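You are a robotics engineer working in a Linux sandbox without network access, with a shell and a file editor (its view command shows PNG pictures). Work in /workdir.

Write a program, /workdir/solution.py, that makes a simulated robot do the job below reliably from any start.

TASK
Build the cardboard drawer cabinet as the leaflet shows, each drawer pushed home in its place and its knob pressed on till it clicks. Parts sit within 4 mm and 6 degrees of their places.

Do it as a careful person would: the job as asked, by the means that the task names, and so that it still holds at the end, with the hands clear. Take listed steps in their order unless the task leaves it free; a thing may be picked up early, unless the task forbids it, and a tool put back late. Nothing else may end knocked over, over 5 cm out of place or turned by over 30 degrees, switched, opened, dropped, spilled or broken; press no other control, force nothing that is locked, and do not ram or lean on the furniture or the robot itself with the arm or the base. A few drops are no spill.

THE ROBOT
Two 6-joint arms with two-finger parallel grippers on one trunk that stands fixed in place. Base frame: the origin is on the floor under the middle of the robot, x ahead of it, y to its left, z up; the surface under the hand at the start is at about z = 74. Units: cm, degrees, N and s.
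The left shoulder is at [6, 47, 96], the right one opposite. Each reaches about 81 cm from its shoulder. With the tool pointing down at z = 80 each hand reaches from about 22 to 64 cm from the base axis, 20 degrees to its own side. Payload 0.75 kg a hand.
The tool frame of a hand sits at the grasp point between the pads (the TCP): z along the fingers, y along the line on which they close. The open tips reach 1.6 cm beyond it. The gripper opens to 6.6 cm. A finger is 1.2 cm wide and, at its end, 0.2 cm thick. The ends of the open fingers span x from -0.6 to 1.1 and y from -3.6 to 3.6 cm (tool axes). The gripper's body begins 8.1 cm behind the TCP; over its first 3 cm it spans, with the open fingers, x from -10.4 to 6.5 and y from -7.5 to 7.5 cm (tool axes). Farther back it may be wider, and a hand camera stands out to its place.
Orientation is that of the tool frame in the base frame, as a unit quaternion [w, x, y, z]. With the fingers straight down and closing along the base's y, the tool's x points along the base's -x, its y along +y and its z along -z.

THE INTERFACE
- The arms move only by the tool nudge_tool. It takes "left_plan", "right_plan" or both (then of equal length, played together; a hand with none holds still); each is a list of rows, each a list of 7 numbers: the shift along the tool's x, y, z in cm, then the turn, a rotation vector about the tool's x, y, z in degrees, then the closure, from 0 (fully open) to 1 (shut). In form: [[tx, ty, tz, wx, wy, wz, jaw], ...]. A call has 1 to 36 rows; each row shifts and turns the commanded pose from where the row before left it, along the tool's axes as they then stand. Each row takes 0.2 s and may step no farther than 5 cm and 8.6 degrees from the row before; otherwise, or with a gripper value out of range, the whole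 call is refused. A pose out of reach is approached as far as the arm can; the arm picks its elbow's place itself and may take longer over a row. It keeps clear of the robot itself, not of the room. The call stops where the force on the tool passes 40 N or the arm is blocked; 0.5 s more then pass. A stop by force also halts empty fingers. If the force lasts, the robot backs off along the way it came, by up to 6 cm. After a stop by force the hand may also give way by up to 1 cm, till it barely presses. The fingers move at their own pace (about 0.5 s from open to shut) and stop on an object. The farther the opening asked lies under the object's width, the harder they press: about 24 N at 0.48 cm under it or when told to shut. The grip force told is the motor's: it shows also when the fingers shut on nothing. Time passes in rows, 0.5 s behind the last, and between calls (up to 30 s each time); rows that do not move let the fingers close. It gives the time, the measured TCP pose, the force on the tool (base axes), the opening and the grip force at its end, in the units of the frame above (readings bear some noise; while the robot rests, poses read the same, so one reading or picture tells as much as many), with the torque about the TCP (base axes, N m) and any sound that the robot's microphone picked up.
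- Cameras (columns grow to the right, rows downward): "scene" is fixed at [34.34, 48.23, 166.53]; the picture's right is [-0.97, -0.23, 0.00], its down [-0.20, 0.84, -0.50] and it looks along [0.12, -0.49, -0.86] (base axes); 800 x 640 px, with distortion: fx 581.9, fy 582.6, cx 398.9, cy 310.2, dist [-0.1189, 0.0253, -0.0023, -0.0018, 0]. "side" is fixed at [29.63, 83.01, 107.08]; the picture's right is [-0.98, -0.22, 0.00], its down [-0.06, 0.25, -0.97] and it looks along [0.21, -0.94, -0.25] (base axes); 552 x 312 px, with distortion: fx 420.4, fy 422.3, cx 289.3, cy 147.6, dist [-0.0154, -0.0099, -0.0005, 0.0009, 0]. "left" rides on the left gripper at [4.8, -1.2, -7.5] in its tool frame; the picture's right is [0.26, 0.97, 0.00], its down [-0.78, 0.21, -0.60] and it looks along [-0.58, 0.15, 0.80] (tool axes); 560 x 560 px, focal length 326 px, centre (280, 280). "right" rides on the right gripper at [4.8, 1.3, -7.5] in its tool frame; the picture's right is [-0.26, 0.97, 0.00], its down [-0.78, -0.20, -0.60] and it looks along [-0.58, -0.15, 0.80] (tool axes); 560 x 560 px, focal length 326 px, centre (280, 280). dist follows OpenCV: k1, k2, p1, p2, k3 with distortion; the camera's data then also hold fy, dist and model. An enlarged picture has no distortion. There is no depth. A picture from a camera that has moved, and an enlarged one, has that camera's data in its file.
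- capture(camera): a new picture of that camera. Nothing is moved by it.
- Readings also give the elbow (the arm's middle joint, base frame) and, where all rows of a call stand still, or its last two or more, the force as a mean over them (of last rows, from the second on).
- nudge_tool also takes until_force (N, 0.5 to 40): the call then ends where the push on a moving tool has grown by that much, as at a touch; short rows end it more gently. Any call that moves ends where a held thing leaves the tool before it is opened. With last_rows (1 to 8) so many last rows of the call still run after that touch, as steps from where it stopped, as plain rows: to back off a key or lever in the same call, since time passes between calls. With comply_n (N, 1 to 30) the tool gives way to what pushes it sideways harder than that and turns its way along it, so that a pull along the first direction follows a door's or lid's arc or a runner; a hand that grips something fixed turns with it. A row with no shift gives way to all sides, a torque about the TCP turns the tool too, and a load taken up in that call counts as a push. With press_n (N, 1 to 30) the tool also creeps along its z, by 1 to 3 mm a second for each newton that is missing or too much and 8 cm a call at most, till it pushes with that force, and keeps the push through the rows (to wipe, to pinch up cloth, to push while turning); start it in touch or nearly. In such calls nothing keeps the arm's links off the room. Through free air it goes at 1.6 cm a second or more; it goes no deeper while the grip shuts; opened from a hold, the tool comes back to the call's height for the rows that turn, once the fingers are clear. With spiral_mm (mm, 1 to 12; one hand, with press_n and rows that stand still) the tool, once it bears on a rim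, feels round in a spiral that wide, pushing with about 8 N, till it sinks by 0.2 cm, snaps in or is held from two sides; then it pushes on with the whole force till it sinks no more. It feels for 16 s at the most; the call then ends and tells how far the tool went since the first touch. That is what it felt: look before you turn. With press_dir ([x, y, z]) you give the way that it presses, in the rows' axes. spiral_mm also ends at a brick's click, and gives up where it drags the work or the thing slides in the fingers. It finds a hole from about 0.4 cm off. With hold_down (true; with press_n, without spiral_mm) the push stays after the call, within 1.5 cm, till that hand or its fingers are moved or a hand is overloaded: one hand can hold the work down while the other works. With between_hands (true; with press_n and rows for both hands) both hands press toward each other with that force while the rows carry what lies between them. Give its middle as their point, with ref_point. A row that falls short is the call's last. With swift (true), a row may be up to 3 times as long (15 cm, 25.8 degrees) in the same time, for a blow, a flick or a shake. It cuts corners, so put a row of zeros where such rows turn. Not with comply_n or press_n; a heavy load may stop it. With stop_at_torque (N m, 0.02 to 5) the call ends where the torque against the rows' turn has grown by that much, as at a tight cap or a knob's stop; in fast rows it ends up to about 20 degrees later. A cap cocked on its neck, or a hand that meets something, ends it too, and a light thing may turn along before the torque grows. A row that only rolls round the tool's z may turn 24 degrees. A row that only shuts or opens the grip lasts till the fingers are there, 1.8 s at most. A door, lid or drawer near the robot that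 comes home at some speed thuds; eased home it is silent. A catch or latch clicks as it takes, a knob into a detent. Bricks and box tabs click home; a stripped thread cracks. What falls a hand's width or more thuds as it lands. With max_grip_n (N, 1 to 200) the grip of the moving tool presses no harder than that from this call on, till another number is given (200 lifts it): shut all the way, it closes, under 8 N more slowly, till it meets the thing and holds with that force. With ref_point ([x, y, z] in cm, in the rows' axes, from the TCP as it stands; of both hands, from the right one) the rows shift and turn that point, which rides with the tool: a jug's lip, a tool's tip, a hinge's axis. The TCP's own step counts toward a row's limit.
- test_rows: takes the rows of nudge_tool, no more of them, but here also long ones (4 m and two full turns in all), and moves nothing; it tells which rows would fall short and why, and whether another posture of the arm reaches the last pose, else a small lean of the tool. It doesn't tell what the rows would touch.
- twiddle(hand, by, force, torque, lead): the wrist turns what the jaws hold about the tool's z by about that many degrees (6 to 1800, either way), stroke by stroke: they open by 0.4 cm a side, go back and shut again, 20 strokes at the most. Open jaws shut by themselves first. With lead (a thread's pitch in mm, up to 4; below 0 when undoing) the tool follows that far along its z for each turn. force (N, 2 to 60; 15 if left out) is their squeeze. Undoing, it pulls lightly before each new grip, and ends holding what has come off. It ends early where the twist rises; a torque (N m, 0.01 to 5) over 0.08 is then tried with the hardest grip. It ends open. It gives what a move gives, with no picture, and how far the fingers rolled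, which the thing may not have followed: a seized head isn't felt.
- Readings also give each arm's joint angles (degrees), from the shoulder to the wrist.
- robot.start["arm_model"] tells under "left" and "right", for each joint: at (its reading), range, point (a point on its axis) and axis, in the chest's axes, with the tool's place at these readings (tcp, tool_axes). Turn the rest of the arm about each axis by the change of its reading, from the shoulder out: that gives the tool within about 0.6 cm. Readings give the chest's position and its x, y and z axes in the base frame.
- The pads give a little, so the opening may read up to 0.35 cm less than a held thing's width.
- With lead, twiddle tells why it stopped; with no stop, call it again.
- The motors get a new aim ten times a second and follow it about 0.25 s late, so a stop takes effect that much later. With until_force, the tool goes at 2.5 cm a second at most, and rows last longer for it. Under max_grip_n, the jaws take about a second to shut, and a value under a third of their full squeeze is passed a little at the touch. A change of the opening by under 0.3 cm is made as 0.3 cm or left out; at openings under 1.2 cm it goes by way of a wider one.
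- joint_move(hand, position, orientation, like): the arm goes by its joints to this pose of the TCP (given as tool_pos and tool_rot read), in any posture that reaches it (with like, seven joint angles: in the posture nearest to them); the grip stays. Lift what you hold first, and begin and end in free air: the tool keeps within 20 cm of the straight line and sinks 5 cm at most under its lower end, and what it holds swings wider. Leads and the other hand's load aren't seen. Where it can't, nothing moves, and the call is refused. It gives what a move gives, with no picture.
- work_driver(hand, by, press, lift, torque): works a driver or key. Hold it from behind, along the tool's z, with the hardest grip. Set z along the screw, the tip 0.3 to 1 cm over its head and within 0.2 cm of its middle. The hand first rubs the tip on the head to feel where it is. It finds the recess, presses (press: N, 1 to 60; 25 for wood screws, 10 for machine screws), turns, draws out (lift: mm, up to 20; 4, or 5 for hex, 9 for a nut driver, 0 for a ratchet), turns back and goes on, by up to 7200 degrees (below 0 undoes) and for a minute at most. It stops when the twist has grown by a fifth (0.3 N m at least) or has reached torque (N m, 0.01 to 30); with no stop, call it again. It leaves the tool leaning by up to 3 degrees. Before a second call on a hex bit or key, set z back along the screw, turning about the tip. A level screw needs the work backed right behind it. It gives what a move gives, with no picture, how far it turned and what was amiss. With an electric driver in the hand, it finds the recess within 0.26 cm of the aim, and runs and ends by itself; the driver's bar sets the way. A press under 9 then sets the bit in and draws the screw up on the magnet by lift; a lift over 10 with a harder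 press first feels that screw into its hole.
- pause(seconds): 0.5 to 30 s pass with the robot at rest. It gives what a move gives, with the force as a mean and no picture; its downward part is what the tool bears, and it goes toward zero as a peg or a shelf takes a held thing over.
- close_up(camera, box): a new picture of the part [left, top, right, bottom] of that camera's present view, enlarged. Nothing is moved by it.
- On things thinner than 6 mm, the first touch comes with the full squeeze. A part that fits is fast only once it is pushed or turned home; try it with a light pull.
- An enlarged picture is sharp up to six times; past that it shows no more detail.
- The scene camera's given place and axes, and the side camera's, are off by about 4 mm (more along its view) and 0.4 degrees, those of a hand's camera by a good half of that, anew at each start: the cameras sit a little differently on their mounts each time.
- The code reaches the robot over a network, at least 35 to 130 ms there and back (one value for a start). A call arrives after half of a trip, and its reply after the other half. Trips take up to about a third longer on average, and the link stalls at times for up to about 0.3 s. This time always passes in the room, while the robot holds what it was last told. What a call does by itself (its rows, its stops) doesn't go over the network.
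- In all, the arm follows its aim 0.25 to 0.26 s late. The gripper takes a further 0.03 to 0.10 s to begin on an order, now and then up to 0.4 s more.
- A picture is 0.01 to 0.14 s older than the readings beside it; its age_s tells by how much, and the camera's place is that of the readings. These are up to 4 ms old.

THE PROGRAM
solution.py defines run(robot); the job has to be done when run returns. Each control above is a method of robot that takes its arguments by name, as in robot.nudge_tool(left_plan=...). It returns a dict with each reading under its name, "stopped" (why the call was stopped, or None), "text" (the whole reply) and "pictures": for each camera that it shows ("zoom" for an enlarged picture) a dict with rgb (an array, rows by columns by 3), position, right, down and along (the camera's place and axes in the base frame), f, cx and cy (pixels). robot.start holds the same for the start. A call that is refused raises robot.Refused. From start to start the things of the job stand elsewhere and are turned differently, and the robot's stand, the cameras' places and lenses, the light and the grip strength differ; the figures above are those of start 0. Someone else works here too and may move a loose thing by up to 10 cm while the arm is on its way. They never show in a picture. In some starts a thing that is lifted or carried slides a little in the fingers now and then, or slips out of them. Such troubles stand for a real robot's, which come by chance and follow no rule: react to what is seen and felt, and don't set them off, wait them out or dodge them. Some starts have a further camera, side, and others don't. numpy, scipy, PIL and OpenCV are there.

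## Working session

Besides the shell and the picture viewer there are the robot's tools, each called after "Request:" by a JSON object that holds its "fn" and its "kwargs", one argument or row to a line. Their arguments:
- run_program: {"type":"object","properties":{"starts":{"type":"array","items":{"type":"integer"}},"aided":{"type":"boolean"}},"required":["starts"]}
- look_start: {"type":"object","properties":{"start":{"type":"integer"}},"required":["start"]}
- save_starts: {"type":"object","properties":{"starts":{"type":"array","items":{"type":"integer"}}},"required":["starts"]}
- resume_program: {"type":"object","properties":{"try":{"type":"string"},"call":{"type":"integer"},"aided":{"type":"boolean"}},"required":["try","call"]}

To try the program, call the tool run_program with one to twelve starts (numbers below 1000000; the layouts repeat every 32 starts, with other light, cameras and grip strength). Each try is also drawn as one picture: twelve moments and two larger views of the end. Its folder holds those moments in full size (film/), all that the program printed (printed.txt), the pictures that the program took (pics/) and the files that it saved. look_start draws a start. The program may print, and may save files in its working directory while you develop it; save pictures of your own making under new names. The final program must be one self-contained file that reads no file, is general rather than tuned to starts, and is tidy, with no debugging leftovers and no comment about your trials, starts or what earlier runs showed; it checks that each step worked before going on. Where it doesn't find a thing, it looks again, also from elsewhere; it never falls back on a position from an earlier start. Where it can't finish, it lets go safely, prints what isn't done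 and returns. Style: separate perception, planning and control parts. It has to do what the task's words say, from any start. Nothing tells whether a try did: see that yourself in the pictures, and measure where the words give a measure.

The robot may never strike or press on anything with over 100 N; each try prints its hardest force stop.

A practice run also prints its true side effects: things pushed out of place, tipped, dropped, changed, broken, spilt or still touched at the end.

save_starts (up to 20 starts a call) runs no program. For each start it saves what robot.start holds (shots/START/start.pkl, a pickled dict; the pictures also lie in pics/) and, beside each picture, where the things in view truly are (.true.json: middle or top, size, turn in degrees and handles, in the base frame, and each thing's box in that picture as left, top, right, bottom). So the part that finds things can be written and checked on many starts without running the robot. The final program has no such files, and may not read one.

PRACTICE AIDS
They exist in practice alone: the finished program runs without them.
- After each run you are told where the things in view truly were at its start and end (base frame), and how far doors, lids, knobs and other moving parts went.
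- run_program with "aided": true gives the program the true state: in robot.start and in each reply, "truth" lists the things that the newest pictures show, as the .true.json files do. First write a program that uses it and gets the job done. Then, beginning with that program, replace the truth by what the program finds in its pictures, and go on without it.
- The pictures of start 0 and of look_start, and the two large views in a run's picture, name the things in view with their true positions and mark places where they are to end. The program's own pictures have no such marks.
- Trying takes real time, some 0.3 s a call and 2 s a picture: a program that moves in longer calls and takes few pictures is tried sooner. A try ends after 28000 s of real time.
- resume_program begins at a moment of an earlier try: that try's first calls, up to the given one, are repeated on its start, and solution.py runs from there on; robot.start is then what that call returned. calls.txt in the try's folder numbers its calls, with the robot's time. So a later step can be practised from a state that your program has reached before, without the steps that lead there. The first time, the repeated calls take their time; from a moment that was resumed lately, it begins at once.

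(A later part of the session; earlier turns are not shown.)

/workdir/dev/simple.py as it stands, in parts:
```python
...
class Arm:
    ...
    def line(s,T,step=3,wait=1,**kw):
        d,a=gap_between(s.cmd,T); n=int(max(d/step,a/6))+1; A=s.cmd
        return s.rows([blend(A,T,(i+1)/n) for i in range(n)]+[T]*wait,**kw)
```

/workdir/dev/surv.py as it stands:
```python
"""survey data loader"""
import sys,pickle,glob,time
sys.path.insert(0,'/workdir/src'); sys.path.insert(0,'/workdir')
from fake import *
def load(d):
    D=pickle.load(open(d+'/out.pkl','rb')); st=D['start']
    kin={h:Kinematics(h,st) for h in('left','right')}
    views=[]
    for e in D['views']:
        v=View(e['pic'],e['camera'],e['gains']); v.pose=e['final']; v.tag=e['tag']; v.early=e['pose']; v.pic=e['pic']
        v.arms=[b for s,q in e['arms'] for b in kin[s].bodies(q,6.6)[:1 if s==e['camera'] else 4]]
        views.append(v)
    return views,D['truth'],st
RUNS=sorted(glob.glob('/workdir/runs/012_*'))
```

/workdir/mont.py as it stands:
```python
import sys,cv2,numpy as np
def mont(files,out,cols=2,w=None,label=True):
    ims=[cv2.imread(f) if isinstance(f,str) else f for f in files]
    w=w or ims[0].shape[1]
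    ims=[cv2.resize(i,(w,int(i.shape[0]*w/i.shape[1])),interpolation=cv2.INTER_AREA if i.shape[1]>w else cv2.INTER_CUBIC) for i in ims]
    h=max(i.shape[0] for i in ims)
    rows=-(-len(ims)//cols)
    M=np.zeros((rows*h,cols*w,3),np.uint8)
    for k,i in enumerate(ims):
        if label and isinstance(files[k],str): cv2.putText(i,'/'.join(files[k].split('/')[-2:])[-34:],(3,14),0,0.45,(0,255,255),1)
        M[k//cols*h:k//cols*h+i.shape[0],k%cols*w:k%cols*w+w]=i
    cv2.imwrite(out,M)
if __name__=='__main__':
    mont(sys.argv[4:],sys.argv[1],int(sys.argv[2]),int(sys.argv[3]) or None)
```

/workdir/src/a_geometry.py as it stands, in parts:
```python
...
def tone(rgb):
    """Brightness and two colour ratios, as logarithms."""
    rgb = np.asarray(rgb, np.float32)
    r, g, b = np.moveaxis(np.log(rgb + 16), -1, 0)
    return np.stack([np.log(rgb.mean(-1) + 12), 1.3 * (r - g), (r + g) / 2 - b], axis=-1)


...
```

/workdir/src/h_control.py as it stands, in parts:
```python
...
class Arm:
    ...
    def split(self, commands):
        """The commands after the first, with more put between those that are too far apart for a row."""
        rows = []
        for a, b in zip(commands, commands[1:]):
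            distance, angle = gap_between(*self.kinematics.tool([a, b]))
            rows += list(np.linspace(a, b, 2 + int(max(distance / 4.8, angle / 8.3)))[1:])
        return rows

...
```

```bash
cd /workdir/dev; cat > col3.py <<'E'
from surv import *
import matplotlib
E
python -c "import matplotlib" ; cat plot.py; cat > col3.py <<'E'
from surv import *
rows=pickle.load(open('col.pkl','rb'))
G={}
for r in rows:
    if r[4]=='TEAL' and len(r[6])>100:
        a=r[6]; G[r[:2]]=np.array([90,126,113])/np.median(a[a.sum(1)>=np.percentile(a.sum(1),60)],0)
groups={}
for r in rows:
    if r[:2] in G and len(r[6]):
        a=r[6]; a=a[np.random.permutation(len(a))[:150]]
        key=(r[4] if r[4] not in('CARD','WOOD','ORANGE') else r[4]+':'+r[3].split()[-1],'top' if r[5]>.9 else 'side')
        groups.setdefault(key,[]).append(a*G[r[:2]])
tiles=[]
for k in sorted(groups):
    a=np.concatenate(groups[k]); t=tone(a)
    if len(a)<60: continue
    lit=a[t[:,0]>=np.percentile(t[:,0],60)]
    print(str(k).ljust(28),len(a),'lit',np.median(lit,0).round(),'L',np.percentile(t[:,0],[3,25,50,75,97]),'a',np.percentile(t[:,1],[3,50,97]),'b',np.percentile(t[:,2],[3,50,97]))
    im=np.full((230,230,3),255,np.uint8)
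    for p in t[np.random.permutation(len(t))[:1500]]:
        x=int((p[0]-3)/2.8*230); cv2.circle(im,(x,int(115-p[1]*70)),0,(0,0,255)); cv2.circle(im,(x,int(115-p[2]*70)),0,(255,0,0))
    cv2.line(im,(0,115),(230,115),(0,0,0)); cv2.rectangle(im,(0,0),(229,229),(0,0,0)); cv2.putText(im,' '.join(k),(3,222),0,.45,(0,0,0)); tiles.append(im)
from mont import mont
mont(tiles,'/workdir/v/m.png',7,230)
E
python col3.py
```

```text
import numpy as np,cv2
def plot(series,w=800,h=330,title=''):
    im=np.full((h,w,3),255,np.uint8); A=np.concatenate([np.array(s) for s in series]); lo,hi=A.min(0),A.max(0); hi=np.maximum(hi,lo+1e-6)
    f=lambda p:((p[0]-lo[0])/(hi[0]-lo[0])*(w-60)+50,h-20-(p[1]-lo[1])/(hi[1]-lo[1])*(h-40))
    for k,s in enumerate(series):
        c=[(200,0,0),(0,0,220),(0,150,0),(0,140,220),(150,0,150),(90,90,90)][k%6]; P=np.array([f(p) for p in s]).astype(np.int32)
        cv2.polylines(im,[P],False,c,1,cv2.LINE_AA)
        for p in P: cv2.circle(im,tuple(map(int,p)),2,c,-1)
    for y in np.linspace(lo[1],hi[1],5): cv2.putText(im,'%.2f'%y,(2,int(f((lo[0],y))[1])),0,.4,0)
    for x in np.linspace(lo[0],hi[0],6): cv2.putText(im,'%.2f'%x,(int(f((x,lo[1]))[0])-15,h-4),0,.4,0)
    cv2.putText(im,title,(60,14),0,.5,0); return im
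('CARD:back', 'side')        9167 lit [112.  81.  48.] L [3.88 4.34 4.44 4.51 4.68] a [0.22 0.35 0.41] b [0.45 0.54 0.63]
('CARD:back', 'top')         943 lit [109.  89.  66.] L [3.5  4.01 4.32 4.56 4.83] a [0.1 0.2 0.3] b [0.15 0.31 0.47]
('CARD:roof', 'side')        509 lit [83. 80. 76.] L [3.2  3.56 3.69 3.88 5.37] a [-0.01  0.32  0.39] b [0.   0.53 0.65]
('CARD:wall', 'side')        38493 lit [55. 39. 20.] L [2.89 3.53 3.71 3.88 4.1 ] a [0.24 0.34 0.43] b [0.3  0.52 0.65]
('CARD:wall', 'top')         2688 lit [115.  97.  71.] L [3.04 3.9  4.32 4.61 4.95] a [0.12 0.21 0.32] b [0.18 0.34 0.5 ]
('DCARD', 'side')            29129 lit [122.  97.  63.] L [3.32 4.24 4.48 4.63 4.79] a [0.19 0.27 0.38] b [0.36 0.47 0.58]
('DCARD', 'top')             1372 lit [119. 102.  75.] L [2.97 3.34 3.63 4.65 4.91] a [0.15 0.21 0.33] b [0.27 0.34 0.47]
('ORANGE:roof', 'side')      285 lit [95. 71. 52.] L [3.48 4.25 4.34 4.42 4.96] a [0.02 0.34 0.44] b [0.03 0.39 0.58]
('ORANGE:roof', 'top')       3375 lit [189. 147. 109.] L [4.01 4.92 4.99 5.06 5.15] a [0.23 0.33 0.43] b [0.27 0.44 0.62]
('PALE', 'side')             67 lit [50. 36. 21.] L [3.43 3.62 3.78 3.85 3.9 ] a [0.19 0.23 0.34] b [0.32 0.41 0.49]
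('PALE', 'top')              6266 lit [145. 113.  74.] L [3.71 4.66 4.73 4.79 4.93] a [0.24 0.29 0.33] b [0.43 0.47 0.51]
('TEAL', 'top')              22800 lit [ 90. 126. 113.] L [3.86 4.66 4.76 4.79 4.84] a [-0.42 -0.38 -0.22] b [-0.06 -0.05  0.08]
('TRAY', 'top')              22466 lit [202. 179. 145.] L [4.36 5.02 5.14 5.21 5.36] a [0.01 0.15 0.27] b [0.12 0.28 0.43]
('WHITE', 'top')             12251 lit [213. 214. 216.] L [4.43 5.32 5.37 5.41 5.52] a [-0.04 -0.01  0.06] b [-0.03 -0.01  0.11]
('WOOD:deck', 'side')        2102 lit [116.  94.  62.] L [4.16 4.44 4.5  4.6  4.77] a [0.17 0.26 0.31] b [0.36 0.41 0.48]
('WOOD:plinth', 'side')      18231 lit [109.  88.  59.] L [3.56 4.06 4.34 4.54 4.85] a [0.04 0.24 0.37] b [0.28 0.42 0.6 ]
('WOOD:plinth', 'top')       15276 lit [211. 187. 149.] L [4.04 5.13 5.21 5.25 5.33] a [0.09 0.16 0.28] b [0.2  0.28 0.42]
('WOOD:roof', 'side')        164 lit [61. 49. 35.] L [3.38 3.54 3.61 3.87 5.06] a [0.14 0.28 0.36] b [0.28 0.45 0.58]
('blue', 'top')              5209 lit [ 46.  93. 187.] L [3.56 4.36 4.72 4.78 4.92] a [-0.88 -0.76 -0.5 ] b [-0.98 -0.9  -0.61]
('green', 'top')             6354 lit [ 57. 139.  75.] L [3.36 4.5  4.58 4.62 4.69] a [-1.08 -0.99 -0.7 ] b [0.13 0.16 0.25]
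('red', 'top')               4106 lit [182.  53.  48.] L [3.51 4.57 4.62 4.65 4.84] a [1.08 1.36 1.46] b [0.52 0.61 0.66]
('yellow', 'top')            1266 lit [232. 191.  44.] L [4.04 5.   5.04 5.09 5.24] a [0.1  0.22 0.35] b [1.02 1.32 1.46]Traceback (most recent call last):
  File "<string>", line 1, in <module>
    import matplotlib
ModuleNotFoundError: No module named 'matplotlib'
```

View /workdir/v/m.png

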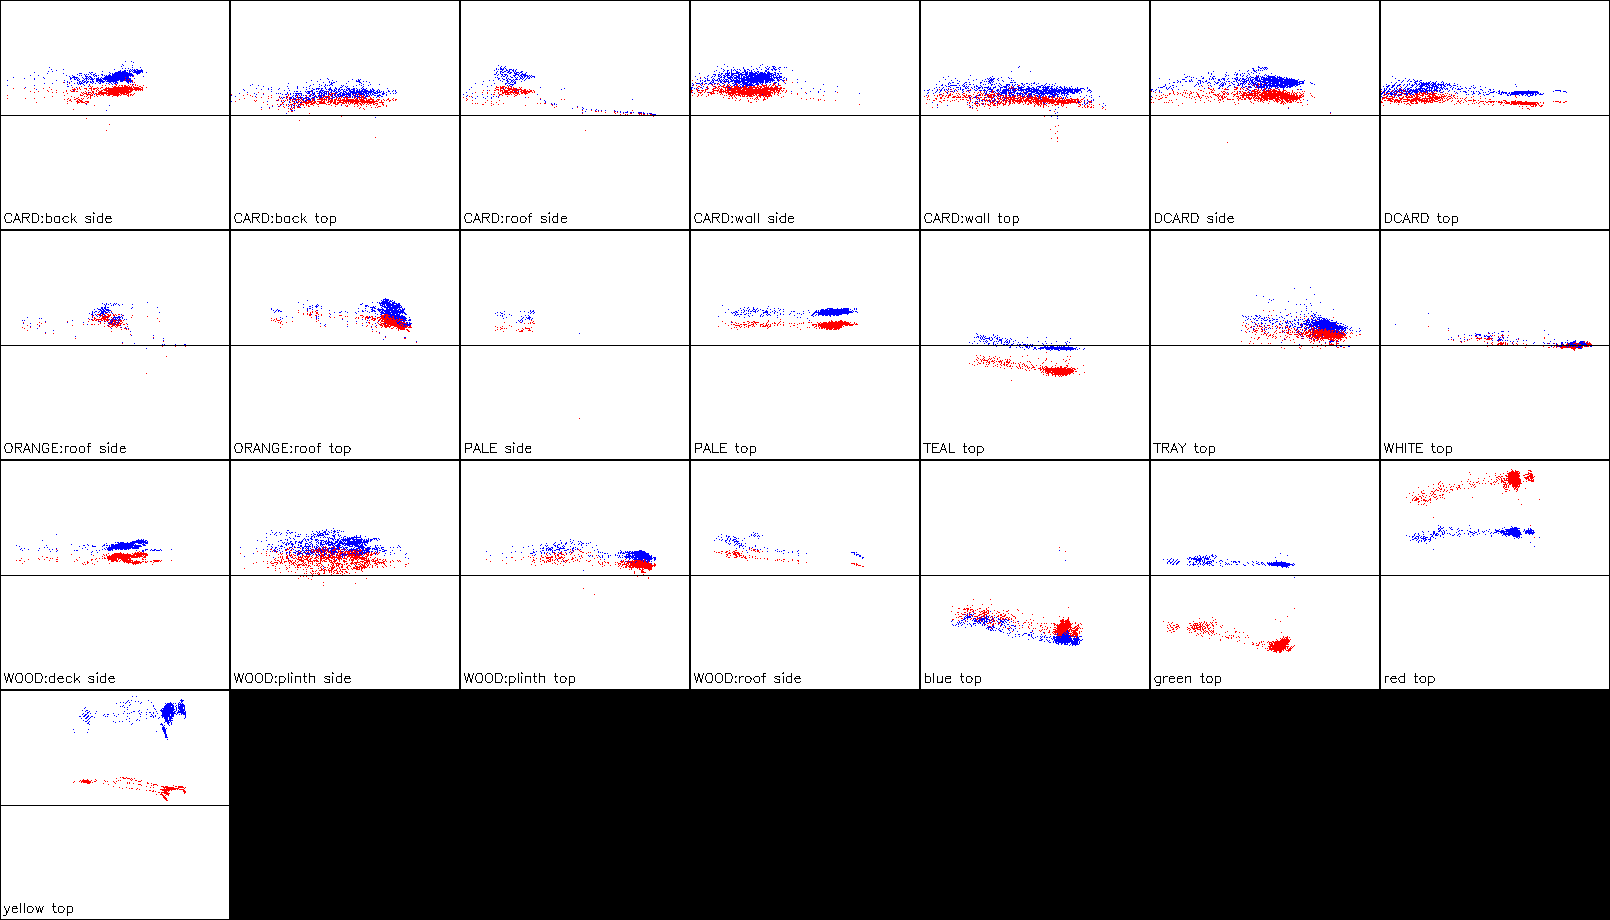

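```bash
cd /workdir/dev; python - <<'E'
from surv import *
from mont import mont
ims=[]
for d in (RUNS[1],RUNS[-1],RUNS[2]):
    views,truth,st=load(d); print(d,[(v.camera,v.tag) for v in views])
    ims+=[views[1].rgb[:,:,::-1][:, 80:720].copy()]+[v.rgb[:,:,::-1].copy() for v in views if v.camera=='right' and v.tag=='survey'][:2]
mont(ims,'/workdir/v/m.png',3,560)
E
```

```text
/workdir/runs/012_start12 [('scene', 'full'), ('scene', 'tile'), ('scene', 'tile'), ('scene', 'tile'), ('side', 'full'), ('side', 'tile'), ('side', 'tile'), ('side', 'tile'), ('left', 'plinth'), ('left', 'plinth'), ('left', 'plinth'), ('left', 'survey'), ('left', 'survey'), ('left', 'roof end'), ('right', 'plinth'), ('right', 'plinth'), ('right', 'plinth'), ('right', 'survey'), ('right', 'survey'), ('right', 'survey'), ('right', 'survey')]
/workdir/runs/012_start7 [('scene', 'full'), ('scene', 'tile'), ('scene', 'tile'), ('scene', 'tile'), ('side', 'full'), ('side', 'tile'), ('side', 'tile'), ('side', 'tile'), ('left', 'plinth'), ('left', 'plinth'), ('left', 'plinth'), ('left', 'survey'), ('left', 'survey'), ('left', 'roof end'), ('right', 'plinth'), ('right', 'plinth'), ('right', 'plinth'), ('right', 'survey'), ('right', 'survey'), ('right', 'survey'), ('right', 'survey')]
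/workdir/runs/012_start14 [('scene', 'full'), ('scene', 'tile'), ('scene', 'tile'), ('scene', 'tile'), ('side', 'full'), ('side', 'tile'), ('side', 'tile'), ('side', 'tile'), ('left', 'plinth'), ('left', 'plinth'), ('left', 'plinth'), ('left', 'survey'), ('left', 'survey'), ('left', 'roof end'), ('right', 'plinth'), ('right', 'plinth'), ('right', 'plinth'), ('right', 'survey'), ('right', 'survey'), ('right', 'survey'), ('right', 'survey')]
```

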